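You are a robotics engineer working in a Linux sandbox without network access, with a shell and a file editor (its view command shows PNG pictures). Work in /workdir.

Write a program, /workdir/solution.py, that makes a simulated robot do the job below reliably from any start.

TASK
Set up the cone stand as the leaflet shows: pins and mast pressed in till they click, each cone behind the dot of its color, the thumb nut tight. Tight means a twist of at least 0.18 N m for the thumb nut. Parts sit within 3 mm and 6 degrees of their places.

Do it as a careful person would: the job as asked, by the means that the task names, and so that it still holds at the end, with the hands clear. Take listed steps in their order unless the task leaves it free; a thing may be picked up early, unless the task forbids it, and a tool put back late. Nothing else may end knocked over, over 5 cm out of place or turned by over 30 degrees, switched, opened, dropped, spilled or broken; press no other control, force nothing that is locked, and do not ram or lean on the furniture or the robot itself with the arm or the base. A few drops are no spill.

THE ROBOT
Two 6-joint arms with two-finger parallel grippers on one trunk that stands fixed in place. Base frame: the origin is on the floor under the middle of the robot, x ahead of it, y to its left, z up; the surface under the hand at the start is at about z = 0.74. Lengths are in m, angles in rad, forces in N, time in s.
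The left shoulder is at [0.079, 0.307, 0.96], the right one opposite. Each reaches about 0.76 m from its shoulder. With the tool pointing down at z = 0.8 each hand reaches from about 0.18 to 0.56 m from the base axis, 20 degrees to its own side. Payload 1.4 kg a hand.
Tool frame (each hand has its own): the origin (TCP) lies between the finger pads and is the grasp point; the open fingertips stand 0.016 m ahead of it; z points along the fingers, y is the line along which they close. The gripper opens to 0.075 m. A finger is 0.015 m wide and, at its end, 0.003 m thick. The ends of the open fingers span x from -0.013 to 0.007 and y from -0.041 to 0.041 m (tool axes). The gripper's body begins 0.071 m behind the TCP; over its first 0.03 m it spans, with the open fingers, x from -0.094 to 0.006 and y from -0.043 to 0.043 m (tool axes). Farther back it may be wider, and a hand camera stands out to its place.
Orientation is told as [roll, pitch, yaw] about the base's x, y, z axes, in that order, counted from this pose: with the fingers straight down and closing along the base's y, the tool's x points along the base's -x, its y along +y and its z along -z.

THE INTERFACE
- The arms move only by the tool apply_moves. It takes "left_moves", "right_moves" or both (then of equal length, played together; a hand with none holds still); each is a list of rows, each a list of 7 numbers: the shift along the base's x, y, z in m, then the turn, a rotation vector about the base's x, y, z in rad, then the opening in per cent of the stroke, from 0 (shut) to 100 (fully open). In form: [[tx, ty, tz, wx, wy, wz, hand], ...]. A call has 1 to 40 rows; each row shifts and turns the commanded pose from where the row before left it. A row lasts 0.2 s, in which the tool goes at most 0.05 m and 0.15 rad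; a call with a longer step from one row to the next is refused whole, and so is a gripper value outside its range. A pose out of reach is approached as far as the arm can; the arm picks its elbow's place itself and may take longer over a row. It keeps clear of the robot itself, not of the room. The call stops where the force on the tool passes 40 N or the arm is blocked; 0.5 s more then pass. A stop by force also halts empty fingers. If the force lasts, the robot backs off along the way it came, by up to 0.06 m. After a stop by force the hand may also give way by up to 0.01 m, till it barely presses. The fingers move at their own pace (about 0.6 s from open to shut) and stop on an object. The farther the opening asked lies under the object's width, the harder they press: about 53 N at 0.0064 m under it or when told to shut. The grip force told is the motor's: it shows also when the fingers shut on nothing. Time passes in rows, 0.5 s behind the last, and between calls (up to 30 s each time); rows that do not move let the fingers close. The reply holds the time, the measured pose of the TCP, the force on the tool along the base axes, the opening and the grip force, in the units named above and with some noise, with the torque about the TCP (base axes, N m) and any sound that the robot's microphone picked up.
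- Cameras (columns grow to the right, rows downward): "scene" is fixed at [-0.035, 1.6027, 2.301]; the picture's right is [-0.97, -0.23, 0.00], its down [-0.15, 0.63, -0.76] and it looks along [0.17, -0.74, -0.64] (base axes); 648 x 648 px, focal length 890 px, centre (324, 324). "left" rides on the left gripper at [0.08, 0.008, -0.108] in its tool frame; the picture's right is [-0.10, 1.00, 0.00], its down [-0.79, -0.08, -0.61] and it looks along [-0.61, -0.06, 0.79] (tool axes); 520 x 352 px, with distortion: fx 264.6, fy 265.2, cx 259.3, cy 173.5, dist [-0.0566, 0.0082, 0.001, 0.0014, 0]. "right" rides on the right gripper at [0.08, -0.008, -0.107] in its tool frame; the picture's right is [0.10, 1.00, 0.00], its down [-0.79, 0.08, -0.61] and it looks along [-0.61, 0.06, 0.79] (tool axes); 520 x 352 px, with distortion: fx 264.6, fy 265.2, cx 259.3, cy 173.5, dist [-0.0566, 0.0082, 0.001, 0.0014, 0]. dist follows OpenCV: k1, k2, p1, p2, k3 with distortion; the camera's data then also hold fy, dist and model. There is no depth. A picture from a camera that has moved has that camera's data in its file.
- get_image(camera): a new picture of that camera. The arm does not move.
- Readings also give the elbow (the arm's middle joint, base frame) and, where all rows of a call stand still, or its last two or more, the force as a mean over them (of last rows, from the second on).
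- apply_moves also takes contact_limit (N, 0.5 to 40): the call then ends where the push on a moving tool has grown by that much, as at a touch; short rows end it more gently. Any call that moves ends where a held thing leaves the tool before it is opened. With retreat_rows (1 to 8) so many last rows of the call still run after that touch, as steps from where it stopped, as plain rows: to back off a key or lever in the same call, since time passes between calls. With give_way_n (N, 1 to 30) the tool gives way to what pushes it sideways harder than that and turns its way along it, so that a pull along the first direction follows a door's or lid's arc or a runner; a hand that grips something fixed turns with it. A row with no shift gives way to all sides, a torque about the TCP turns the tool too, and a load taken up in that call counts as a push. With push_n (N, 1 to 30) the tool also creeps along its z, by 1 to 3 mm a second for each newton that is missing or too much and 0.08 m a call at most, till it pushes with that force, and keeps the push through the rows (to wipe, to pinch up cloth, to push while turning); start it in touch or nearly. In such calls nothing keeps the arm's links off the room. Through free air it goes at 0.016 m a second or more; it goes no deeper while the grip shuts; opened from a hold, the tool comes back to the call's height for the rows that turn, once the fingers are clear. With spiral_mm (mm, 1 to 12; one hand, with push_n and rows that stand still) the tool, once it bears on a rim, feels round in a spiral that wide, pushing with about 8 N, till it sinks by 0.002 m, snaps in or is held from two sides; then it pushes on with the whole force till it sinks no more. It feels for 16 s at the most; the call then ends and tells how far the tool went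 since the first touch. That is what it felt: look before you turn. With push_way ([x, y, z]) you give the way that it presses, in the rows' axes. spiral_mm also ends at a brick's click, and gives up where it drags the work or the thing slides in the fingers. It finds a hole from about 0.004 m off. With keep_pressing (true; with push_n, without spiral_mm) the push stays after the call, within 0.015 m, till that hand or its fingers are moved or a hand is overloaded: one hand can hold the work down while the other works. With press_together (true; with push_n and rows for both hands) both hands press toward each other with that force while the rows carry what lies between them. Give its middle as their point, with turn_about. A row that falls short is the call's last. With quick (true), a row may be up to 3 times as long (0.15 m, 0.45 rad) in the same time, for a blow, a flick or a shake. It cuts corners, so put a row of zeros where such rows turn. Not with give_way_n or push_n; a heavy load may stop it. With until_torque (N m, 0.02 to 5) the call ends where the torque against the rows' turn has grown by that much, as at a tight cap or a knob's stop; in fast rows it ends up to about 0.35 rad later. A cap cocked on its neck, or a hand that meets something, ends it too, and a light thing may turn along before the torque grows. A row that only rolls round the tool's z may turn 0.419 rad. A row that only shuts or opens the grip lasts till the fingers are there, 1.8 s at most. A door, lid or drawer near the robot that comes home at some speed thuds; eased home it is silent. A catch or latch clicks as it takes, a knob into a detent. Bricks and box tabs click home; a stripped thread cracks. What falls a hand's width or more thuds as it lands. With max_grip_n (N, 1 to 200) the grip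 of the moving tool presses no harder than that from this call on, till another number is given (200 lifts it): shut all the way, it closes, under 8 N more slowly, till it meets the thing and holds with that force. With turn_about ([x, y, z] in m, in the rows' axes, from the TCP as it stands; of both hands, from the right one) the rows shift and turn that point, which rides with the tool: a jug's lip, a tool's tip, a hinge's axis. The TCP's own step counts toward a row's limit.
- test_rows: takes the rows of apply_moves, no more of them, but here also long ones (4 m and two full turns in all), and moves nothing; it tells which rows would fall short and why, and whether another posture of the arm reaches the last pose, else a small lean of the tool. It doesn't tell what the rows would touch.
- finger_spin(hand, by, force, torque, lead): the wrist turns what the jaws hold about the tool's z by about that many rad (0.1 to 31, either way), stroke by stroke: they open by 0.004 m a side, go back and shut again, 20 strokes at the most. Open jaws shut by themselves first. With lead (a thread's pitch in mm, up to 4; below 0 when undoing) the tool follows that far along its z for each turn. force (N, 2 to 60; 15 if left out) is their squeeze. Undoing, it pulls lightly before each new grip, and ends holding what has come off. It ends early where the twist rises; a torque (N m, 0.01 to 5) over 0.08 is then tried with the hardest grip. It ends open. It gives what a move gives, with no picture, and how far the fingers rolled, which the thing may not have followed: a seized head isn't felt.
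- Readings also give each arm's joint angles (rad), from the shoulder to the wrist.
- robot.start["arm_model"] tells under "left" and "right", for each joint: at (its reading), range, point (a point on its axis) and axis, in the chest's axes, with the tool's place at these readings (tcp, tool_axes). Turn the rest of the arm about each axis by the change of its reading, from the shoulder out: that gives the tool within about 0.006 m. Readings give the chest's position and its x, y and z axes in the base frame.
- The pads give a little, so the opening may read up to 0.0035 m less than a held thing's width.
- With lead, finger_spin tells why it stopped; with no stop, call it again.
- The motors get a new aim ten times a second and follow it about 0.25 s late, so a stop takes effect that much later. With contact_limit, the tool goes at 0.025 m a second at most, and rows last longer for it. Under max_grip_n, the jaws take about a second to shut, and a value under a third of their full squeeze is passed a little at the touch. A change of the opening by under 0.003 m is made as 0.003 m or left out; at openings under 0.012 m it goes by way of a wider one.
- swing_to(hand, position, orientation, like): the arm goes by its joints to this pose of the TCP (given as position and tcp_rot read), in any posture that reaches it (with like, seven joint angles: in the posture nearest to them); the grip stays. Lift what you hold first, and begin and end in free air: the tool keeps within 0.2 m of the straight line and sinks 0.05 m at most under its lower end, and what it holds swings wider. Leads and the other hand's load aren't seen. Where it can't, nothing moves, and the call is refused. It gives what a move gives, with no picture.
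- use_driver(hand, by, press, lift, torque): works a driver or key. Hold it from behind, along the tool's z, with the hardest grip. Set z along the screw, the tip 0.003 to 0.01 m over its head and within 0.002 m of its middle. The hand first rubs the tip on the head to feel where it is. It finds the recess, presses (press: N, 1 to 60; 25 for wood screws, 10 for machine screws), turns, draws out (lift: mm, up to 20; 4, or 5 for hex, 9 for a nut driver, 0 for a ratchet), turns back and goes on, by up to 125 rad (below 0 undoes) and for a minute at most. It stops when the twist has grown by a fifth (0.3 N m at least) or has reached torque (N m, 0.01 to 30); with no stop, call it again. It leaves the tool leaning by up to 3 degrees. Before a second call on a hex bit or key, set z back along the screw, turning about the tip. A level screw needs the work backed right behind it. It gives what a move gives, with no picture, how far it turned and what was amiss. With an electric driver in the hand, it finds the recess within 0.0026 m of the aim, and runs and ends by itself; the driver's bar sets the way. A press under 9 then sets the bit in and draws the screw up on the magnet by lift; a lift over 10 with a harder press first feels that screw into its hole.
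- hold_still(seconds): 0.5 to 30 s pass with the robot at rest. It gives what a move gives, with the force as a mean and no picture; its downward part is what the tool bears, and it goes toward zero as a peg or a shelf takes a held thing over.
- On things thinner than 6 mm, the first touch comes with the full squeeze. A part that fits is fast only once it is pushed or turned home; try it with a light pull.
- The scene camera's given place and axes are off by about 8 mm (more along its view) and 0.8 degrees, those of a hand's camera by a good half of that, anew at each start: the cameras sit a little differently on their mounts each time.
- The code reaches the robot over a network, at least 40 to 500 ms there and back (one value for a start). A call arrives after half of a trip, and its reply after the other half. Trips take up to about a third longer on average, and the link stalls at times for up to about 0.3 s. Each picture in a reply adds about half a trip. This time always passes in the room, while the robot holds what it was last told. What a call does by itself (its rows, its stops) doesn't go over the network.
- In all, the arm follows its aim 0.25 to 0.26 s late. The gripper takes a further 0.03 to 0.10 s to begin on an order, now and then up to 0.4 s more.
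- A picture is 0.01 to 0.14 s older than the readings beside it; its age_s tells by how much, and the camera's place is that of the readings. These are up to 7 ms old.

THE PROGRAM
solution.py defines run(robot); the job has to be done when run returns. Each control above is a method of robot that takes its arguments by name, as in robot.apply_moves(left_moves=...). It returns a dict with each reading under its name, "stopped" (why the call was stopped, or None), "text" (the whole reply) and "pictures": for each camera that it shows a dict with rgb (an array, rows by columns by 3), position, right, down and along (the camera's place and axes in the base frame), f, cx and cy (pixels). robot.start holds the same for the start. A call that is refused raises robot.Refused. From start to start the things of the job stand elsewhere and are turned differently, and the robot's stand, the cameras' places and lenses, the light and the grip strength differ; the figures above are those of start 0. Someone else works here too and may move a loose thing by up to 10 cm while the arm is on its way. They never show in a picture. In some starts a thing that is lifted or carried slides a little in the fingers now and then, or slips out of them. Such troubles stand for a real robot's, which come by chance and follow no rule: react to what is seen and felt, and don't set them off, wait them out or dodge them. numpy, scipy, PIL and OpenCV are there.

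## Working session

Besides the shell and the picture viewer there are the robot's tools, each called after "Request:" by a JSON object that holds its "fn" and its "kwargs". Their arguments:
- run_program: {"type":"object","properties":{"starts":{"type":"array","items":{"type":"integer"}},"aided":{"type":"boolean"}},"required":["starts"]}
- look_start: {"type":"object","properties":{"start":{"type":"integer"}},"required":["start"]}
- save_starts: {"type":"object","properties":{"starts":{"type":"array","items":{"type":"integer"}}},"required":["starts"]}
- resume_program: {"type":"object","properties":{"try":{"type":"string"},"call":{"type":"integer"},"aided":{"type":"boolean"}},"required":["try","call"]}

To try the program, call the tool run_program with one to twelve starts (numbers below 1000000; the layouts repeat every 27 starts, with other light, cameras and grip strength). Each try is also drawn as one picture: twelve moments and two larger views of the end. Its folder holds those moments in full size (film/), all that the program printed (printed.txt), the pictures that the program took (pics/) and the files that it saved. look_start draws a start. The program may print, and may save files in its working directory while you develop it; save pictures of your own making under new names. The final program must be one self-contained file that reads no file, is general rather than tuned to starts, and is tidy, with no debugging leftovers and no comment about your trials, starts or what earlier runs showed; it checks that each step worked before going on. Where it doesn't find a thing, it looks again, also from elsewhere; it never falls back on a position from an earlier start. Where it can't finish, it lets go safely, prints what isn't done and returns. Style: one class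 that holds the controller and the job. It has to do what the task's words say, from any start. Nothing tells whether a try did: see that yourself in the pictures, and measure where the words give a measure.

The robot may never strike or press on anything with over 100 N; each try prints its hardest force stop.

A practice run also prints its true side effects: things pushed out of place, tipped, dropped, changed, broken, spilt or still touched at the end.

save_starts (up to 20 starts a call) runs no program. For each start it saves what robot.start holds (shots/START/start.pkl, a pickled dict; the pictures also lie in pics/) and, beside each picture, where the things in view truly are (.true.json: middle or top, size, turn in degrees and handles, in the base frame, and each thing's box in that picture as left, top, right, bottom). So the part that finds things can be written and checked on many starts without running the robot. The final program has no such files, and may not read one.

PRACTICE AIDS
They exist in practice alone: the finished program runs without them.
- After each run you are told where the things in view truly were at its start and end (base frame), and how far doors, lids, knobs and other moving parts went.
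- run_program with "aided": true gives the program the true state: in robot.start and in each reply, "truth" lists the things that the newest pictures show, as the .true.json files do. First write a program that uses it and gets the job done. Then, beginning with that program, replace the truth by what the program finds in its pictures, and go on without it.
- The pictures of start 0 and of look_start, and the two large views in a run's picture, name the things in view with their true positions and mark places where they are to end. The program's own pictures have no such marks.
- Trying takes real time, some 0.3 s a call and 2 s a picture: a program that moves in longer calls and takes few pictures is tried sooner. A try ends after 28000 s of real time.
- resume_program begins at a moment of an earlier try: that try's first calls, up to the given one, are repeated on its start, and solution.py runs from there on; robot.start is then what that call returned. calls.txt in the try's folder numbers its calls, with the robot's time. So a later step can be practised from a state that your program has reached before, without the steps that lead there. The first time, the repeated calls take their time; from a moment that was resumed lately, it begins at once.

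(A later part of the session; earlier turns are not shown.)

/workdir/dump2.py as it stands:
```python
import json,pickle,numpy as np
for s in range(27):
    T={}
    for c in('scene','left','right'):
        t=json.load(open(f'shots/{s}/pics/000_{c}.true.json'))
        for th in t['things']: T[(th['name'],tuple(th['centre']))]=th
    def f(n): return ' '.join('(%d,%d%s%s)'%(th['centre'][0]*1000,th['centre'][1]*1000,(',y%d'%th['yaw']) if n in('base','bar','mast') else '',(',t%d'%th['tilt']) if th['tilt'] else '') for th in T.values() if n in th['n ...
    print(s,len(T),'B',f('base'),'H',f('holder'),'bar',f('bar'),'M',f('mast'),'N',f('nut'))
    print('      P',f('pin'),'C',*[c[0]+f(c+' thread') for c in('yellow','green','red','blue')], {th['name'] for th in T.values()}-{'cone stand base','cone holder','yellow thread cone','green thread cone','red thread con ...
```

View /workdir/v/b.png

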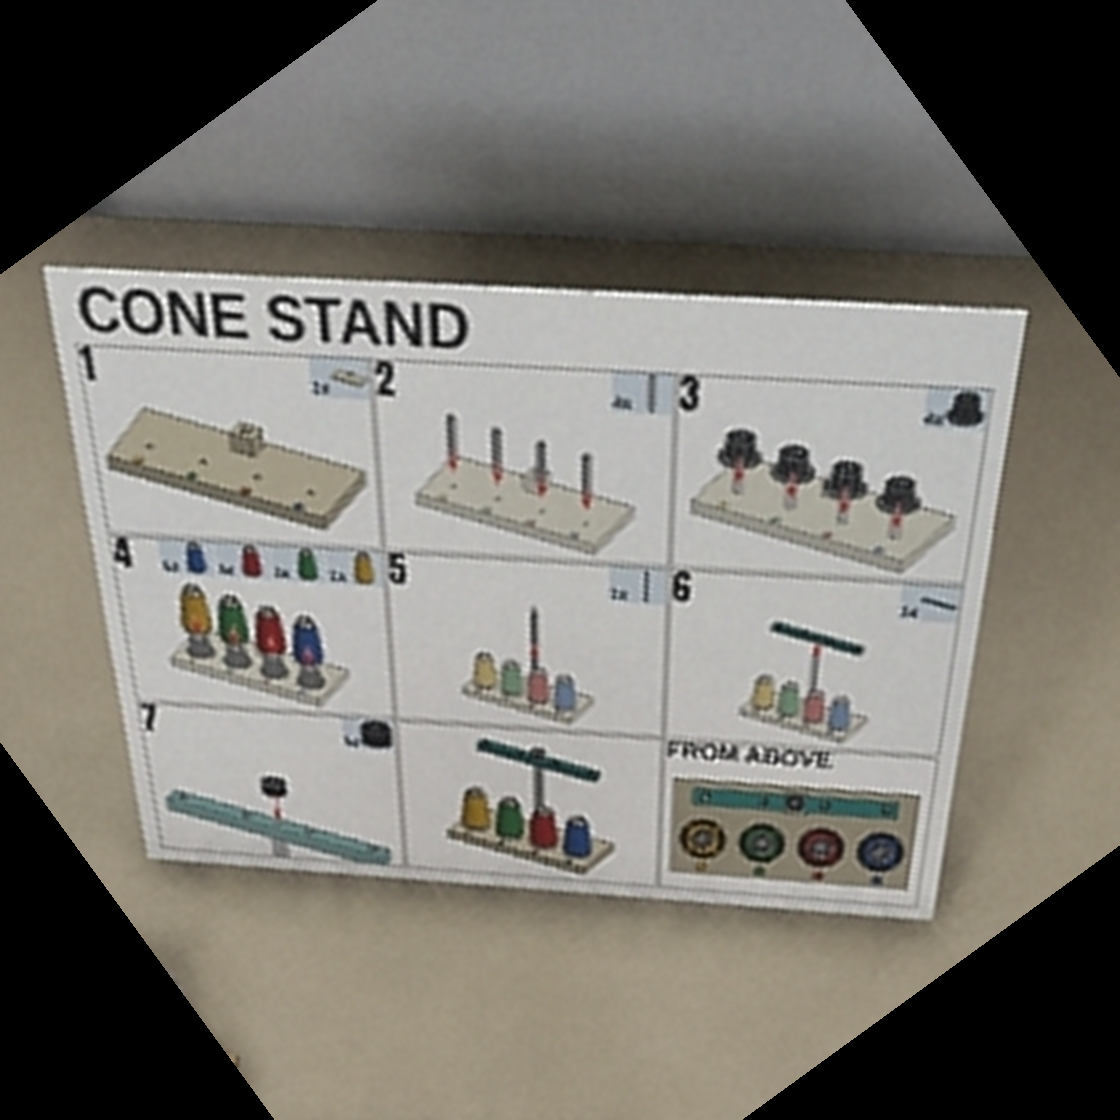

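```bash
cd /workdir
cat > kin.py <<'E'
import numpy as np, pickle
from scipy.spatial.transform import Rotation as Rot
R0=np.diag([-1.,1,-1])
def rv(v): return Rot.from_rotvec(v).as_matrix()
def tool_rot(yaw,lean): return rv([0,0,yaw])@rv([0,-lean,0])@R0
class Chain:
    J=[0,1,3,4,5,6]
    def __init__(s,m,chest):
        J=s.J
        s.at=np.array(m['at'])[J]; s.rng=np.array(m['range'])[J]
        s.pt=np.array(m['point'])[J]+chest; s.ax=np.array(m['axis'])[J]; s.ax/=np.linalg.norm(s.ax,axis=1)[:,None]
        s.tcp=np.array(m['tcp'])+chest; s.R=Rot.from_matrix(np.array(m['tool_axes']).T).as_matrix()
    def fk(s,q,full=False):
        R=np.eye(3);t=np.zeros(3);P=[];A=[]
        for i in range(6):
            P.append(R@s.pt[i]+t);A.append(R@s.ax[i])
            r=rv(s.ax[i]*(q[i]-s.at[i])); t=t+R@(s.pt[i]-r@s.pt[i]); R=R@r
        if full: return R@s.tcp+t,R@s.R,np.array(P),np.array(A)
        return R@s.tcp+t,R@s.R
if __name__=='__main__':
    np.set_printoptions(precision=4,suppress=True)
    for k in (0,5,13):
        st=pickle.load(open(f'shots/{k}/start.pkl','rb'))
        print(st['chest position'],st['chest axes'])
        for h in('left','right'):
            c=Chain(st['arm_model'][h],np.array(st['chest position']))
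            p,R,P,A=c.fk([0,0,np.pi/2,0,np.pi/2,0],True)
            print(h,p,R.ravel());print(np.c_[P,A])
    for k in range(27):
        st=pickle.load(open(f'shots/{k}/start.pkl','rb'))
        o=[]
        for h in('left','right'):
            R=Rot.from_euler('xyz',st[h+'_tcp_rot']).as_matrix()@R0; pc=st['pictures'][h]
            o+=[R.T@(pc['position']-st[h+'_position']),R.T@pc['along'],pc['f'],pc['cx'],pc['cy']]
        print(k,*o,pc['dist'],pc['rgb'].shape,st['pictures']['scene']['rgb'].shape)
E
python3 kin.py; grep == dump.txt
```

```text
[-0.0002, -0.0002, 0.9601] [[1.0, 0.0, 0.0], [0.0, 1.0, 0.0], [0.0, 0.0, 1.0]]
left [0.5651 0.2998 1.2402] [ 0.0001  0.0001  1.     -0.0001  1.     -0.0001 -1.     -0.0001  0.0001]
[[ 0.0598  0.2998  0.9192  0.      0.     -1.    ]
 [ 0.0798  0.2998  0.9601  0.      1.      0.    ]
 [ 0.0797  0.2998  1.2241  0.      1.     -0.    ]
 [ 0.3248  0.2998  1.2841  0.      1.      0.    ]
 [ 0.3988  0.2998  1.3237 -0.      0.      1.    ]
 [ 0.4341  0.2999  1.2841 -1.      0.0001 -0.    ]]
right [ 0.5652 -0.3002  1.24  ] [ 0. -0.  1. -0.  1.  0. -1. -0.  0.]
[[ 0.0598 -0.3002  0.9192  0.      0.      1.    ]
 [ 0.0798 -0.3001  0.9601 -0.0001  1.      0.    ]
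 [ 0.0798 -0.3002  1.2241 -0.0001  1.     -0.    ]
 [ 0.3248 -0.3001  1.2841 -0.0001  1.     -0.    ]
 [ 0.3988 -0.3001  1.3236 -0.     -0.     -1.    ]
 [ 0.4341 -0.3002  1.2841  1.      0.      0.    ]]
[-0.0001, 0.0002, 0.9599] [[1.0, 0.0004, 0.0], [-0.0004, 1.0, 0.0], [0.0, 0.0, 1.0]]
left [0.5652 0.3002 1.24  ] [ 0.0001 -0.      1.      0.0001  1.      0.     -1.      0.0001  0.0001]
[[ 0.0599  0.3002  0.919   0.      0.     -1.    ]
 [ 0.0799  0.3001  0.9599  0.      1.      0.    ]
 [ 0.0799  0.3001  1.2239  0.      1.      0.    ]
 [ 0.3249  0.3002  1.284   0.      1.      0.    ]
 [ 0.3989  0.3002  1.3235 -0.0002  0.      1.    ]
 [ 0.4342  0.3001  1.284  -1.     -0.     -0.0001]]
right [ 0.5652 -0.2998  1.24  ] [ 0.      0.      1.     -0.0001  1.     -0.     -1.     -0.0001  0.    ]
[[ 0.0599 -0.2998  0.919   0.      0.      1.    ]
 [ 0.0799 -0.2998  0.9599 -0.      1.      0.    ]
 [ 0.0799 -0.2998  1.2239 -0.      1.     -0.    ]
 [ 0.3249 -0.2998  1.2839 -0.      1.     -0.    ]
 [ 0.3989 -0.2998  1.3235  0.      0.     -1.    ]
 [ 0.4342 -0.2998  1.284   1.     -0.      0.0001]]
[0.0002, 0.0001, 0.96] [[1.0, 0.0, 0.0], [0.0, 1.0, 0.0], [0.0, 0.0, 1.0]]
left [0.5655 0.3002 1.2401] [-0.     -0.0002  1.     -0.      1.      0.0002 -1.     -0.     -0.    ]
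[[ 0.0602  0.3001  0.9191  0.      0.     -1.    ]
 [ 0.0801  0.3001  0.96   -0.0001  1.      0.    ]
 [ 0.0802  0.3001  1.224  -0.0001  1.      0.    ]
 [ 0.3252  0.3001  1.284  -0.0001  1.     -0.    ]
 [ 0.3992  0.3001  1.3236  0.0001  0.      1.    ]
 [ 0.4345  0.3002  1.2841 -1.     -0.0002  0.    ]]
right [ 0.5656 -0.2999  1.2401] [ 0.0002  0.0001  1.     -0.0001  1.     -0.0001 -1.     -0.0001  0.0002]
[[ 0.0602 -0.2999  0.9191  0.      0.      1.    ]
 [ 0.0802 -0.2999  0.96    0.0001  1.      0.    ]
 [ 0.0802 -0.2999  1.224   0.0001  1.      0.    ]
 [ 0.3252 -0.2999  1.2841  0.0001  1.      0.    ]
 [ 0.3992 -0.2999  1.3235  0.0002 -0.     -1.    ]
 [ 0.4345 -0.2999  1.284   1.     -0.0001  0.0002]]
0 [ 0.0802  0.0082 -0.1072] [-0.6099 -0.0591  0.7902] 264.6 259.3 173.5 [ 0.0795 -0.0075 -0.1076] [-0.6088  0.061   0.7911] 264.6 259.3 173.5 [-0.0566  0.0082  0.001   0.0014  0.    ] (352, 520, 3) (648, 648, 3)
1 [ 0.0803  0.0074 -0.1073] [-0.6097 -0.0594  0.7905] 264.6 259.3 173.5 [ 0.0798 -0.0071 -0.108 ] [-0.6094  0.0604  0.7906] 264.6 259.3 173.5 [-0.0566  0.0082  0.001   0.0014  0.    ] (352, 520, 3) (648, 648, 3)
2 [ 0.0806  0.0078 -0.1071] [-0.6106 -0.0588  0.7898] 264.6 259.3 173.5 [ 0.0794 -0.0074 -0.1082] [-0.6094  0.0613  0.7906] 264.6 259.3 173.5 [-0.0566  0.0082  0.001   0.0014  0.    ] (352, 520, 3) (648, 648, 3)
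3 [ 0.0803  0.0074 -0.1073] [-0.6076 -0.059   0.7921] 264.6 259.3 173.5 [ 0.0795 -0.007  -0.1084] [-0.6082  0.0594  0.7917] 264.6 259.3 173.5 [-0.0566  0.0082  0.001   0.0014  0.    ] (352, 520, 3) (648, 648, 3)
4 [ 0.0796  0.0075 -0.1071] [-0.6095 -0.0591  0.7905] 264.6 259.3 173.5 [ 0.0808 -0.0078 -0.1083] [-0.6078  0.061   0.7918] 264.6 259.3 173.5 [-0.0566  0.0082  0.001   0.0014  0.    ] (352, 520, 3) (648, 648, 3)
5 [ 0.0794  0.0077 -0.1068] [-0.6103 -0.0589  0.79  ] 264.6 259.3 173.5 [ 0.08   -0.0084 -0.1083] [-0.6088  0.0605  0.791 ] 264.6 259.3 173.5 [-0.0566  0.0082  0.001   0.0014  0.    ] (352, 520, 3) (648, 648, 3)
6 [ 0.0797  0.0075 -0.107 ] [-0.609  -0.0598  0.791 ] 264.6 259.3 173.5 [ 0.0806 -0.0076 -0.1084] [-0.6087  0.0587  0.7912] 264.6 259.3 173.5 [-0.0566  0.0082  0.001   0.0014  0.    ] (352, 520, 3) (648, 648, 3)
7 [ 0.0802  0.0084 -0.1071] [-0.6091 -0.0601  0.7907] 264.6 259.3 173.5 [ 0.0793 -0.0081 -0.1081] [-0.6094  0.061   0.7905] 264.6 259.3 173.5 [-0.0566  0.0082  0.001   0.0014  0.    ] (352, 520, 3) (648, 648, 3)
8 [ 0.0796  0.0081 -0.1072] [-0.6101 -0.0599  0.7901] 264.6 259.3 173.5 [ 0.0794 -0.0083 -0.1079] [-0.6101  0.0585  0.7901] 264.6 259.3 173.5 [-0.0566  0.0082  0.001   0.0014  0.    ] (352, 520, 3) (648, 648, 3)
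9 [ 0.0797  0.0079 -0.1073] [-0.6089 -0.0591  0.791 ] 264.6 259.3 173.5 [ 0.0797 -0.0083 -0.108 ] [-0.6095  0.0599  0.7905] 264.6 259.3 173.5 [-0.0566  0.0082  0.001   0.0014  0.    ] (352, 520, 3) (648, 648, 3)
10 [ 0.0798  0.0075 -0.1071] [-0.6096 -0.0607  0.7904] 264.6 259.3 173.5 [ 0.0806 -0.0074 -0.1081] [-0.609   0.0583  0.791 ] 264.6 259.3 173.5 [-0.0566  0.0082  0.001   0.0014  0.    ] (352, 520, 3) (648, 648, 3)
11 [ 0.0802  0.0074 -0.1071] [-0.6102 -0.061   0.7899] 264.6 259.3 173.5 [ 0.0807 -0.0075 -0.108 ] [-0.6102  0.0581  0.79  ] 264.6 259.3 173.5 [-0.0566  0.0082  0.001   0.0014  0.    ] (352, 520, 3) (648, 648, 3)
12 [ 0.0799  0.008  -0.1071] [-0.6088 -0.0579  0.7911] 264.6 259.3 173.5 [ 0.0793 -0.0088 -0.1083] [-0.608   0.0623  0.7915] 264.6 259.3 173.5 [-0.0566  0.0082  0.001   0.0014  0.    ] (352, 520, 3) (648, 648, 3)
13 [ 0.0802  0.0073 -0.1073] [-0.6084 -0.0578  0.7916] 264.6 259.3 173.5 [ 0.0805 -0.0074 -0.1082] [-0.6086  0.0598  0.7912] 264.6 259.3 173.5 [-0.0566  0.0082  0.001   0.0014  0.    ] (352, 520, 3) (648, 648, 3)
14 [ 0.0795  0.008  -0.1072] [-0.6085 -0.0609  0.7912] 264.6 259.3 173.5 [ 0.0795 -0.0088 -0.1083] [-0.6077  0.0601  0.7919] 264.6 259.3 173.5 [-0.0566  0.0082  0.001   0.0014  0.    ] (352, 520, 3) (648, 648, 3)
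15 [ 0.0802  0.0081 -0.1069] [-0.6099 -0.0609  0.7901] 264.6 259.3 173.5 [ 0.0792 -0.0068 -0.1083] [-0.6089  0.0588  0.791 ] 264.6 259.3 173.5 [-0.0566  0.0082  0.001   0.0014  0.    ] (352, 520, 3) (648, 648, 3)
16 [ 0.0799  0.008  -0.1071] [-0.6091 -0.0605  0.7908] 264.6 259.3 173.5 [ 0.0792 -0.0081 -0.1079] [-0.6089  0.0579  0.7912] 264.6 259.3 173.5 [-0.0566  0.0082  0.001   0.0014  0.    ] (352, 520, 3) (648, 648, 3)
17 [ 0.0797  0.0074 -0.107 ] [-0.6107 -0.0593  0.7896] 264.6 259.3 173.5 [ 0.0808 -0.0081 -0.1082] [-0.6104  0.0596  0.7899] 264.6 259.3 173.5 [-0.0566  0.0082  0.001   0.0014  0.    ] (352, 520, 3) (648, 648, 3)
18 [ 0.0795  0.0084 -0.1073] [-0.6084 -0.0586  0.7914] 264.6 259.3 173.5 [ 0.0794 -0.0084 -0.1084] [-0.6086  0.0604  0.7912] 264.6 259.3 173.5 [-0.0566  0.0082  0.001   0.0014  0.    ] (352, 520, 3) (648, 648, 3)
19 [ 0.0793  0.0078 -0.1068] [-0.6094 -0.0596  0.7906] 264.6 259.3 173.5 [ 0.0801 -0.0084 -0.108 ] [-0.6102  0.0594  0.7901] 264.6 259.3 173.5 [-0.0566  0.0082  0.001   0.0014  0.    ] (352, 520, 3) (648, 648, 3)
20 [ 0.0799  0.0076 -0.1073] [-0.6088 -0.0618  0.7909] 264.6 259.3 173.5 [ 0.0799 -0.0073 -0.1076] [-0.6094  0.0589  0.7906] 264.6 259.3 173.5 [-0.0566  0.0082  0.001   0.0014  0.    ] (352, 520, 3) (648, 648, 3)
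21 [ 0.0799  0.0081 -0.1071] [-0.6095 -0.0588  0.7907] 264.6 259.3 173.5 [ 0.0792 -0.0073 -0.1083] [-0.6091  0.0607  0.7908] 264.6 259.3 173.5 [-0.0566  0.0082  0.001   0.0014  0.    ] (352, 520, 3) (648, 648, 3)
22 [ 0.0793  0.0081 -0.107 ] [-0.6103 -0.0595  0.7899] 264.6 259.3 173.5 [ 0.08   -0.0089 -0.1085] [-0.6102  0.0603  0.79  ] 264.6 259.3 173.5 [-0.0566  0.0082  0.001   0.0014  0.    ] (352, 520, 3) (648, 648, 3)
23 [ 0.0802  0.0075 -0.1076] [-0.609  -0.0582  0.791 ] 264.6 259.3 173.5 [ 0.0797 -0.0074 -0.1078] [-0.6091  0.0605  0.7908] 264.6 259.3 173.5 [-0.0566  0.0082  0.001   0.0014  0.    ] (352, 520, 3) (648, 648, 3)
24 [ 0.079   0.0082 -0.1071] [-0.6104 -0.0593  0.79  ] 264.6 259.3 173.5 [ 0.0801 -0.0086 -0.1083] [-0.6103  0.0603  0.7899] 264.6 259.3 173.5 [-0.0566  0.0082  0.001   0.0014  0.    ] (352, 520, 3) (648, 648, 3)
25 [ 0.0795  0.0087 -0.107 ] [-0.6099 -0.0605  0.7901] 264.6 259.3 173.5 [ 0.0792 -0.0084 -0.1081] [-0.6107  0.0594  0.7896] 264.6 259.3 173.5 [-0.0566  0.0082  0.001   0.0014  0.    ] (352, 520, 3) (648, 648, 3)
26 [ 0.0803  0.0075 -0.1069] [-0.6104 -0.0596  0.7899] 264.6 259.3 173.5 [ 0.0795 -0.0069 -0.1082] [-0.6102  0.0595  0.79  ] 264.6 259.3 173.5 [-0.0566  0.0082  0.001   0.0014  0.    ] (352, 520, 3) (648, 648, 3)
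== 0 [0.2973, 0.4069, 0.9609] [0.3665, -0.2639, 0.9643] [-0.04  1.6   2.3 ] 890.2
== 1 [0.2961, 0.4088, 0.9609] [0.31, -0.2437, 0.9635] [ 0.24 -0.27  1.85] 551.7
== 2 [0.2066, 0.5191, 0.9821] [0.2719, -0.0196, 0.9648] [-0.41 -0.82  2.2 ] 890.2
== 3 [0.2699, 0.452, 0.9621] [0.2918, -0.1604, 0.9973] [-0.13 -0.64  2.  ] 874.6
== 4 [0.3359, 0.2056, 0.9642] [0.3229, -0.083, 0.9645] [0.03 1.19 1.68] 890.2
== 5 [0.3102, 0.1199, 0.9939] [0.258, -0.0848, 1.0162] [-0.39 -0.78  2.23] 890.2
== 6 [0.297, 0.1434, 1.0112] [0.3119, -0.1148, 0.9646] [0.25 0.87 1.43] 609.5
== 7 [0.2848, 0.4264, 0.9609] [0.3382, -0.2042, 0.9638] [-0.94  1.24  2.21] 890.2
== 8 [0.2315, 0.4958, 0.9641] [0.2709, -0.0512, 0.9647] [-0.96 -1.3   2.08] 890.2
== 9 [0.2667, 0.453, 0.9633] [0.3147, -0.1268, 0.9681] [ 0.01 -0.5   1.74] 594.3
== 10 [0.2501, 0.4781, 0.9615] [0.2675, -0.0669, 0.9639] [ 0.1  -0.15  1.86] 622.8
== 11 [0.3189, 0.0984, 0.9651] [0.303, -0.1411, 0.964] [ 0.14 -1.65  1.3 ] 890.2
== 12 [0.2451, 0.4852, 1.019] [0.259, -0.0938, 1.0051] [ 0.23 -0.81  1.47] 603.8
== 13 [0.261, 0.4639, 0.9629] [0.3077, -0.1284, 0.9973] [ 0.1  -1.11  2.17] 890.2
== 14 [0.282, 0.4295, 0.9605] [0.3274, -0.2123, 0.9644] [0.36 0.57 1.71] 622.3
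== 15 [0.2824, 0.4337, 0.9622] [0.3229, -0.2281, 1.0206] [0.32 0.59 1.7 ] 611.2
== 16 [0.2282, 0.5022, 0.9624] [0.2694, -0.0575, 0.9646] [-0.51 -0.73  2.18] 890.2
== 17 [0.2747, 0.4435, 0.9911] [0.3032, -0.1416, 0.964] [ 0.19 -0.05  1.84] 517.6
== 18 [0.2456, 0.4879, 0.9622] [0.3117, -0.1246, 0.9959] [-0.48 -0.75  2.12] 890.2
== 19 [0.2866, 0.4259, 1.0095] [0.3493, -0.2479, 0.9641] [-0.12 -1.03  1.64] 890.2
== 20 [0.2571, 0.4719, 0.9626] [0.2988, -0.1467, 1.0187] [0.09 0.6  1.66] 647.3
== 21 [0.2128, 0.5051, 1.0129] [0.2663, -0.0552, 0.9984] [-0.06 -0.04  2.15] 744.7
== 22 [0.315, 0.1089, 0.9645] [0.3116, -0.1321, 0.9645] [-0.12 -0.3   2.11] 874.7
== 23 [0.238, 0.49, 1.0203] [0.2673, -0.0664, 0.9636] [-0.59 -0.93  1.88] 890.2
== 24 [0.3174, 0.1022, 0.9645] [0.2805, -0.1818, 1.0157] [0.14 0.78 1.51] 723.2
== 25 [0.2815, 0.4377, 0.9631] [0.3426, -0.1994, 0.9642] [-0.39 -0.84  2.22] 890.2
== 26 [0.2941, 0.1649, 0.9909] [0.2678, -0.0751, 1.0107] [-0.23 -0.62  1.9 ] 746.0
```

```bash
cd /workdir; cat > kin.py <<'E'
import numpy as np, math
from scipy.spatial.transform import Rotation as Rot
R0=np.diag([-1.,1,-1])
def rv(v): return Rot.from_rotvec(v).as_matrix()
def logr(R): return Rot.from_matrix(R).as_rotvec()
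def Rx(a): c,s=math.cos(a),math.sin(a); return np.array([[1,0,0],[0,c,-s],[0,s,c]])
def Ry(a): c,s=math.cos(a),math.sin(a); return np.array([[c,0,s],[0,1,0],[-s,0,c]])
def Rz(a): c,s=math.cos(a),math.sin(a); return np.array([[c,-s,0],[s,c,0],[0,0,1]])
def tool_rot(yaw,lean): return Rz(yaw)@Ry(-lean)@R0
RH=np.array([[0,0,1.],[0,1,0],[-1,0,0]])
LO=np.array([-2.583,-1.536,0.035,-1.536,0.035,-2.059]);HI=np.array([3.019,2.059,3.054,1.536,3.107,2.059])
SG={'left':-1,'right':1}
def fk(h,q,full=False):
    s=SG[h];P=[];A=[]
    p=np.array([.06,-.3*s,.96]);P.append(p);A.append(np.array([0,0,s]));R=Rz(s*q[0])
    p=p+R@[.02,0,0];P.append(p);A.append(R[:,1]);R=R@Ry(q[1])
    p=p+R@[0,0,.264];P.append(p);A.append(R[:,1]);R=R@Ry(q[2]-np.pi/2)
    p=p+R@[.245,0,.06];P.append(p);A.append(R[:,1]);R=R@Ry(q[3])
    p=p+R@[.074,0,0];P.append(p);A.append(-s*R[:,2]);R=R@Rz(-s*(q[4]-np.pi/2))
    P.append(p);A.append(s*R[:,0]);R=R@Rx(s*q[5])@RH
    p=p+R@[.044,0,.1663]
    return (p,R,np.array(P),np.array(A)) if full else (p,R)
def ik(h,p,R):
    s=SG[h];w=p-R@[.044,0,.1663]-[.06,-.3*s,.96]
    a1=math.atan2(w[1],w[0]);M=Rz(-a1)@R@RH.T
    a5=math.asin(np.clip(M[1,0],-1,1));pit=math.atan2(-M[2,0],M[0,0]);a6=math.atan2(-M[1,2],M[1,1])
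    r=math.hypot(w[0],w[1])-.02-.074*math.cos(pit);z=w[2]+.074*math.sin(pit)
    l1,l2=.264,math.hypot(.245,.06);d=math.hypot(r,z)
    c=(d*d-l1*l1-l2*l2)/(2*l1*l2)
    if abs(c)>1: return None
    e=math.acos(c)
    q2=math.atan2(r,z)-math.atan2(l2*math.sin(e),l1+l2*c)
    q3=e+math.atan2(.06,.245)
    return np.array([s*a1,q2,q3,pit-q2-q3+np.pi/2,np.pi/2-s*a5,s*a6])
def ok(h,p,R,m=0.06,e=0.65):
    q=ik(h,np.array(p,float),R)
    return q is not None and np.all(q>LO+m) and np.all(q<HI-m) and q[2]>e
if __name__=='__main__':
    q=np.array([-0.358, 0.115, 1.778, 1.25, 1.581, -0.353]);p,R=fk('left',q);print(p,ik('left',p,R))
    q=np.array([0.098, 0.3, 1.539, 1.292, 1.559, 0.096]);p,R=fk('right',q);print(p,ik('right',p,R))
    for z in(.76,.82,.88,.95,1.0):
        print('z',z)
        for lean in(-45,-30,-15,0,10,20,30,40,50,60):
            o=[]
            for yaw in(0,30,60,90,110,130):
                rr=[r for r in np.arange(.1,.8,.005) if ok('right',[.06+r,-.3,z],tool_rot(np.radians(yaw),np.radians(lean)))]
                o.append('%.3f-%.3f'%(min(rr),max(rr)) if rr else '     -     ')
            print('  lean %3d'%lean,*o)
E
python3 kin.py
```

```text
[0.29764765 0.40696101 0.96150972] [-0.358  0.115  1.778  1.25   1.581 -0.353]
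[ 0.36682122 -0.2636262   0.96444968] [0.098 0.3   1.539 1.292 1.559 0.096]
z 0.76
  lean -45 0.100-0.265 0.100-0.290 0.100-0.360 0.100-0.480 0.100-0.560 0.100-0.375
  lean -30 0.100-0.345 0.100-0.365 0.100-0.425 0.100-0.500 0.100-0.560 0.125-0.355
  lean -15 0.100-0.420 0.100-0.430 0.100-0.460 0.100-0.510 0.105-0.550 0.160-0.280
  lean   0 0.100-0.475 0.100-0.485 0.100-0.500 0.105-0.520 0.120-0.535 0.135-0.150
  lean  10 0.110-0.520 0.110-0.520 0.110-0.520 0.115-0.520 0.115-0.520      -     
  lean  20 0.155-0.560 0.150-0.555 0.130-0.540 0.105-0.520 0.255-0.505      -     
  lean  30 0.200-0.605 0.185-0.595 0.140-0.560 0.115-0.515      -           -     
  lean  40 0.245-0.645 0.220-0.625 0.130-0.580 0.210-0.510      -           -     
  lean  50 0.280-0.680 0.245-0.660 0.135-0.595 0.340-0.495      -           -     
  lean  60 0.325-0.705 0.265-0.685 0.175-0.610      -           -           -     
z 0.82
  lean -45 0.100-0.235 0.100-0.260 0.100-0.335 0.100-0.480 0.100-0.560 0.100-0.375
  lean -30 0.100-0.320 0.100-0.340 0.100-0.405 0.100-0.495 0.100-0.555 0.100-0.355
  lean -15 0.100-0.405 0.100-0.420 0.100-0.455 0.100-0.505 0.100-0.545 0.100-0.280
  lean   0 0.100-0.470 0.100-0.475 0.100-0.490 0.100-0.510 0.100-0.525 0.100-0.150
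  lean  10 0.100-0.510 0.100-0.510 0.100-0.510 0.100-0.510 0.100-0.510      -     
  lean  20 0.100-0.555 0.100-0.550 0.100-0.530 0.100-0.510 0.255-0.495      -     
  lean  30 0.150-0.595 0.120-0.585 0.100-0.555 0.115-0.505      -           -     
  lean  40 0.210-0.640 0.175-0.620 0.100-0.570 0.210-0.500      -           -     
  lean  50 0.265-0.675 0.225-0.655 0.135-0.590 0.340-0.490      -           -     
  lean  60 0.305-0.710 0.265-0.685 0.175-0.610      -           -           -     
z 0.88
  lean -45 0.100-0.180 0.100-0.200 0.100-0.280 0.100-0.460 0.100-0.555 0.100-0.375
  lean -30 0.100-0.265 0.100-0.290 0.100-0.365 0.100-0.485 0.100-0.545 0.100-0.355
  lean -15 0.100-0.365 0.100-0.380 0.100-0.430 0.100-0.490 0.100-0.530 0.100-0.280
  lean   0 0.100-0.455 0.100-0.460 0.100-0.475 0.100-0.495 0.100-0.510 0.100-0.150
  lean  10 0.100-0.495 0.100-0.495 0.100-0.495 0.100-0.495 0.100-0.490      -     
  lean  20 0.100-0.540 0.100-0.530 0.100-0.515 0.100-0.495 0.255-0.465      -     
  lean  30 0.100-0.580 0.100-0.570 0.100-0.535 0.115-0.490      -           -     
  lean  40 0.110-0.625 0.100-0.610 0.100-0.555 0.210-0.475      -           -     
  lean  50 0.155-0.665 0.100-0.645 0.135-0.580 0.340-0.450      -           -     
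  lean  60 0.270-0.705 0.125-0.680 0.175-0.600      -           -           -     
z 0.95
  lean -45      -           -           -      0.105-0.390 0.100-0.535 0.110-0.375
  lean -30      -           -      0.100-0.250 0.100-0.425 0.100-0.520 0.115-0.355
  lean -15 0.100-0.275 0.100-0.295 0.100-0.355 0.100-0.440 0.100-0.495 0.110-0.280
  lean   0 0.100-0.400 0.100-0.410 0.100-0.425 0.100-0.445 0.100-0.460 0.115-0.150
  lean  10 0.100-0.465 0.100-0.465 0.100-0.460 0.100-0.440 0.115-0.425      -     
  lean  20 0.100-0.510 0.100-0.500 0.100-0.485 0.110-0.435 0.255-0.380      -     
  lean  30 0.100-0.555 0.100-0.540 0.100-0.505 0.140-0.425      -           -     
  lean  40 0.100-0.600 0.100-0.585 0.120-0.530 0.210-0.400      -           -     
  lean  50 0.115-0.645 0.120-0.625 0.145-0.555      -           -           -     
  lean  60 0.165-0.685 0.140-0.660 0.175-0.575      -           -           -     
z 1.0
  lean -45      -           -           -           -      0.190-0.515 0.165-0.375
  lean -30      -           -           -      0.230-0.325 0.175-0.485 0.160-0.355
  lean -15      -           -           -      0.180-0.360 0.165-0.440 0.160-0.280
  lean   0 0.125-0.325 0.130-0.330 0.145-0.345 0.165-0.365 0.180-0.380      -     
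  lean  10 0.100-0.420 0.100-0.415 0.125-0.400 0.175-0.360 0.235-0.300      -     
  lean  20 0.100-0.480 0.100-0.470 0.125-0.445 0.205-0.340      -           -     
  lean  30 0.100-0.525 0.100-0.515 0.140-0.480      -           -           -     
  lean  40 0.100-0.575 0.110-0.555 0.160-0.500      -           -           -     
  lean  50 0.100-0.625 0.130-0.600 0.180-0.525      -           -           -     
  lean  60 0.130-0.670 0.150-0.640 0.200-0.555      -           -           -     
```

```bash
cd /workdir
cat > xlib.py <<'E'
import pickle,time
class X:
    def __init__(s,robot):
        s.r=robot;s.last=robot.start;s.log=[];s.cmd={h:s.pose(h) for h in SG};s.op={h:100 for h in SG}
        s.log.append(('start',robot.start))
    def pose(s,h): return np.array(s.last[h+'_position']),Rot.from_euler('xyz',s.last[h+'_tcp_rot']).as_matrix()@R0
    def call(s,name,tag='',**k):
        t=time.time();r=getattr(s.r,name)(**k)
        if 'left_position' in r: s.last=r
        s.log.append((name+':'+tag,r));s.dt=time.time()-t
        return r
    def go(s,h,p,R=None,v=.03,w=.12,still=1,**k):
        p=np.array(p,float);p0,Ra=s.cmd[h];R=Ra if R is None else R
        d=p-p0;a=logr(R@Ra.T);n=max(1,int(np.ceil(max(np.linalg.norm(d)/v,np.linalg.norm(a)/w))))
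        rows=[[*(d/n),*(a/n),s.op[h]]]*n+[[0]*6+[s.op[h]]]*still
        r=s.call('apply_moves',**{h+'_moves':[[float(x) for x in y] for y in rows]},**k);s.cmd[h]=(p,R)
        pm,Rm=s.pose(h)
        print(h,'go',np.round(p,4),'err',np.round((pm-p)*1000,1),np.round(np.degrees(logr(Rm@R.T)),1),'F',r[h+'_ft_force'],'op',r[h+'_opening'],r['stopped'],list(r.get('pictures',{})),'t',r['time_s'],round(s.dt,2))
        return r
    def pic(s,h,tag=''):
        r=s.call('get_image',tag,camera=h);s.log[-1]=(s.log[-1][0],{**s.last,**r});return r
    def save(s): pickle.dump(s.log,open('log.pkl','wb'))
E
cat > e1.py <<'E'
def run(robot):
    x=X(robot);D=np.radians
    try:
        r=x.go('left',[.30,.33,.96],tool_rot(0,0));print(r['text'])
        for p,y,l in[((.36,.0,.92),40,0),((.36,.0,.92),0,0),((.36,.0,.86),70,0),((.38,.03,.84),40,20),((.40,.06,.86),45,40),((.44,.06,.83),45,10),((.38,-.04,.80),20,-10),((.38,-.04,.88),90,-20),((.36,.0,.92),40,0),((.263,.011,.82),40,-10),((.28,-.1,.9),0,0),((.293,-.321,.9),0,-20),((.293,-.321,.81),8,-30),((.293,-.321,.80),8,10),((.3,-.321,.9),0,0),((.385,-.312,.88),0,-20)]:
            x.go('right',p,tool_rot(D(y),D(l)));r=x.pic('right')
        print(r['text'],r.keys(),x.dt)
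        for i in range(3): x.go('right',x.cmd['right'][0])
        for i in range(6): x.go('right',x.cmd['right'][0]+[0,.001,0])
        for i in range(6): x.go('right',x.cmd['right'][0]+[0,-.001,0])
        for i in range(6): x.go('right',x.cmd['right'][0]+[.001,0,0])
        for i in range(6): x.go('right',x.cmd['right'][0]+[0,0,.001])
        for p,y,l in[((.36,.12,.93),-30,0),((.36,.12,.86),-70,0),((.40,.08,.86),-35,30),((.38,.16,.82),0,0),((.36,.12,.93),-30,0),((.36,.3,.9),0,0),((.38,.295,.87),0,10),((.45,.30,.9),0,0),((.40,.35,.99),0,15),((.45,.415,.975),15,20),((.33,.4,.97),15,10),((.22,.37,.86),10,-10),((.3,.38,.96),10,50)]:
            x.go('left',p,tool_rot(D(y),D(l)));r=x.pic('left')
        x.pic('scene')
    finally: x.save()
E
sed '/^if __name__/,$d' kin.py > kin0.py; cat kin0.py xlib.py e1.py > solution.py
```

```text
(no output)
```

Request:
{"fn": "run_program", "kwargs": {"starts": [4], "aided": true}}

```text
start 4: the program ran to its end; ended at 113 s after 87 calls; force stops 0; side effects: none; picture: runs/003_start4/film.png
truly, at the start (base frame, m): cone stand base middle [0.404, 0.06, 0.762], turned -88.0 degrees; cone holder middle [0.225, 0.417, 0.762], turned 111.0 degrees; yellow thread cone middle [0.485, -0.32, 0.791], turned -89.0 degrees; cone holder middle [0.263, 0.011, 0.755], turned -118.0 degrees; green thread cone middle [0.394, -0.166, 0.791], turned 23.0 degrees; cone holder middle [0.21, 0.331, 0.759], turned -92.0 degrees; red thread cone middle [0.385, -0.312, 0.791], turned -89.0 degrees; cone holder middle [0.289, 0.602, 0.755], turned -48.0 degrees; blue thread cone middle [0.476, -0.186, 0.791], turned 6.0 degrees; thread guide bar middle [0.293, -0.321, 0.756], turned 98.0 degrees; spool pin middle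 [0.386, 0.475, 0.793], turned -90.0 degrees; spool pin middle [0.386, 0.415, 0.793], turned -90.0 degrees; spool pin middle [0.386, 0.355, 0.793], turned -90.0 degrees; spool pin middle [0.386, 0.295, 0.793], turned -90.0 degrees; square mast middle [0.466, 0.415, 0.843], turned -90.0 degrees; thumb nut middle [0.461, 0.315, 0.755], turned -90.0 degrees
truly, at the end (base frame, m): cone stand base middle [0.404, 0.06, 0.762], turned -88.0 degrees; cone holder middle [0.225, 0.417, 0.762], turned 111.0 degrees; yellow thread cone middle [0.486, -0.32, 0.791], turned -89.0 degrees; cone holder middle [0.264, 0.01, 0.755], turned -118.0 degrees; green thread cone middle [0.394, -0.166, 0.791], turned 23.0 degrees; cone holder middle [0.21, 0.331, 0.759], turned -92.0 degrees; red thread cone middle [0.394, -0.298, 0.791], turned -106.0 degrees; cone holder middle [0.289, 0.602, 0.755], turned -48.0 degrees; blue thread cone middle [0.477, -0.186, 0.791], turned 6.0 degrees; thread guide bar middle [0.282, -0.323, 0.756], turned 94.0 degrees; spool pin middle [0.386, 0.475, 0.793], turned -90.0 degrees; spool pin middle [0.386, 0.415, 0.793], turned -90.0 degrees; spool pin middle [0.386, 0.355, 0.793], turned -90.0 degrees; spool pin middle [0.386, 0.295, 0.793], turned -90.0 degrees; square mast middle [0.466, 0.415, 0.843], turned -90.0 degrees; thumb nut middle [0.461, 0.315, 0.755], turned -90.0 degrees
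.9  -2.5 -31.6] F [-6.2, 0.4, 3.0] op 0.075 None [] t 68.2 1.79
right go [ 0.39  -0.312  0.88 ] err [ -8.3   3.2 -24.8] [ -1.8  -2.6 -31.6] F [-6.2, 0.6, 3.0] op 0.075 None [] t 69.5 1.69
right go [ 0.391 -0.312  0.88 ] err [ -7.9   3.1 -24.8] [ -1.8  -2.6 -31.6] F [-5.1, 1.0, 4.1] op 0.075 None [] t 70.7 1.81
right go [ 0.391 -0.312  0.881] err [ -7.8   3.1 -25.6] [ -1.8  -2.6 -31.6] F [-8.2, 1.5, 4.7] op 0.075 None [] t 72.0 1.52
right go [ 0.391 -0.312  0.882] err [ -7.5   3.1 -26.5] [ -1.9  -2.7 -31.7] F [-5.5, 1.1, 2.9] op 0.075 None [] t 73.2 1.54
right go [ 0.391 -0.312  0.883] err [ -7.5   3.1 -27.5] [ -1.9  -2.7 -31.7] F [-4.5, 0.5, 2.9] op 0.075 None [] t 74.5 1.55
right go [ 0.391 -0.312  0.884] err [ -7.5   3.1 -28.4] [ -1.9  -2.7 -31.7] F [-5.0, 1.3, 2.8] op 0.075 None [] t 75.7 1.62
right go [ 0.391 -0.312  0.885] err [ -7.4   2.6 -29.3] [ -1.9  -2.7 -31.7] F [-5.6, 0.9, 2.0] op 0.075 None [] t 76.9 1.58
right go [ 0.391 -0.312  0.886] err [ -7.3   2.7 -30.3] [ -1.9  -2.7 -31.7] F [-5.0, 1.2, 1.1] op 0.075 None [] t 78.2 1.44
left go [0.36 0.12 0.93] err [-1.8  0.8  2.3] [-0.7 -0.2  0.2] F [-7.2, 6.1, -2.8] op 0.075 None [] t 80.8 2.9
left go [0.36 0.12 0.86] err [ 0.7 -1.1  5.5] [-0.4 -0.3  0.8] F [-0.6, 1.0, 2.1] op 0.075 None [] t 83.5 1.5
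left go [0.4  0.08 0.86] err [-1.7 -2.2 -3.7] [ 0.1  0.9 -0.7] F [3.7, -3.3, -0.2] op 0.075 None [] t 86.5 1.58
left go [0.38 0.16 0.82] err [-0.4 -0.8  2.6] [-0.1 -0.6 -0.8] F [-4.2, 0.7, 1.1] op 0.075 None [] t 89.3 1.64
left go [0.36 0.12 0.93] err [ 0.4  1.  -6.4] [0.4 0.9 0.4] F [0.5, 0.2, -2.1] op 0.075 None [] t 91.9 1.35
left go [0.36 0.3  0.9 ] err [-1.  -0.5 -1.1] [0.3 0.9 0.2] F [3.3, -0.8, -0.5] op 0.075 None [] t 94.9 1.43
left go [0.38  0.295 0.87 ] err [-1.6  1.4 -2.7] [0.2 0.9 0. ] F [4.3, 0.5, 0.9] op 0.075 None [] t 96.8 0.95
left go [0.45 0.3  0.9 ] err [-2.5 -1.6  1.6] [ 0.2 -0.7 -0.1] F [-2.3, -1.0, -1.0] op 0.075 None [] t 99.0 1.17
left go [0.4  0.35 0.99] err [-0.1 -1.4 -1.9] [0.2 0.4 0. ] F [4.2, -1.2, 1.8] op 0.075 None [] t 101.2 1.23
left go [0.45  0.415 0.975] err [-5.1 -4.1  2.8] [-0.3  0.  -0.7] F [-5.8, -2.6, -1.9] op 0.075 None [] t 103.3 1.01
left go [0.33 0.4  0.97] err [ 4.4 -0.5 -1.4] [ 0.1 -0.2  0.3] F [4.3, 0.4, 1.6] op 0.075 None [] t 105.8 1.25
left go [0.22 0.37 0.86] err [ 1.9 -2.3  3.3] [-0.3 -0.8  0.6] F [-0.1, 0.4, 3.9] op 0.075 None [] t 108.6 1.47
left go [0.3  0.38 0.96] err [-0.6  0.9  1.6] [ 0.5  0.6 -0.1] F [2.0, 0.2, 3.0] op 0.075 None [] t 111.8 1.98
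```

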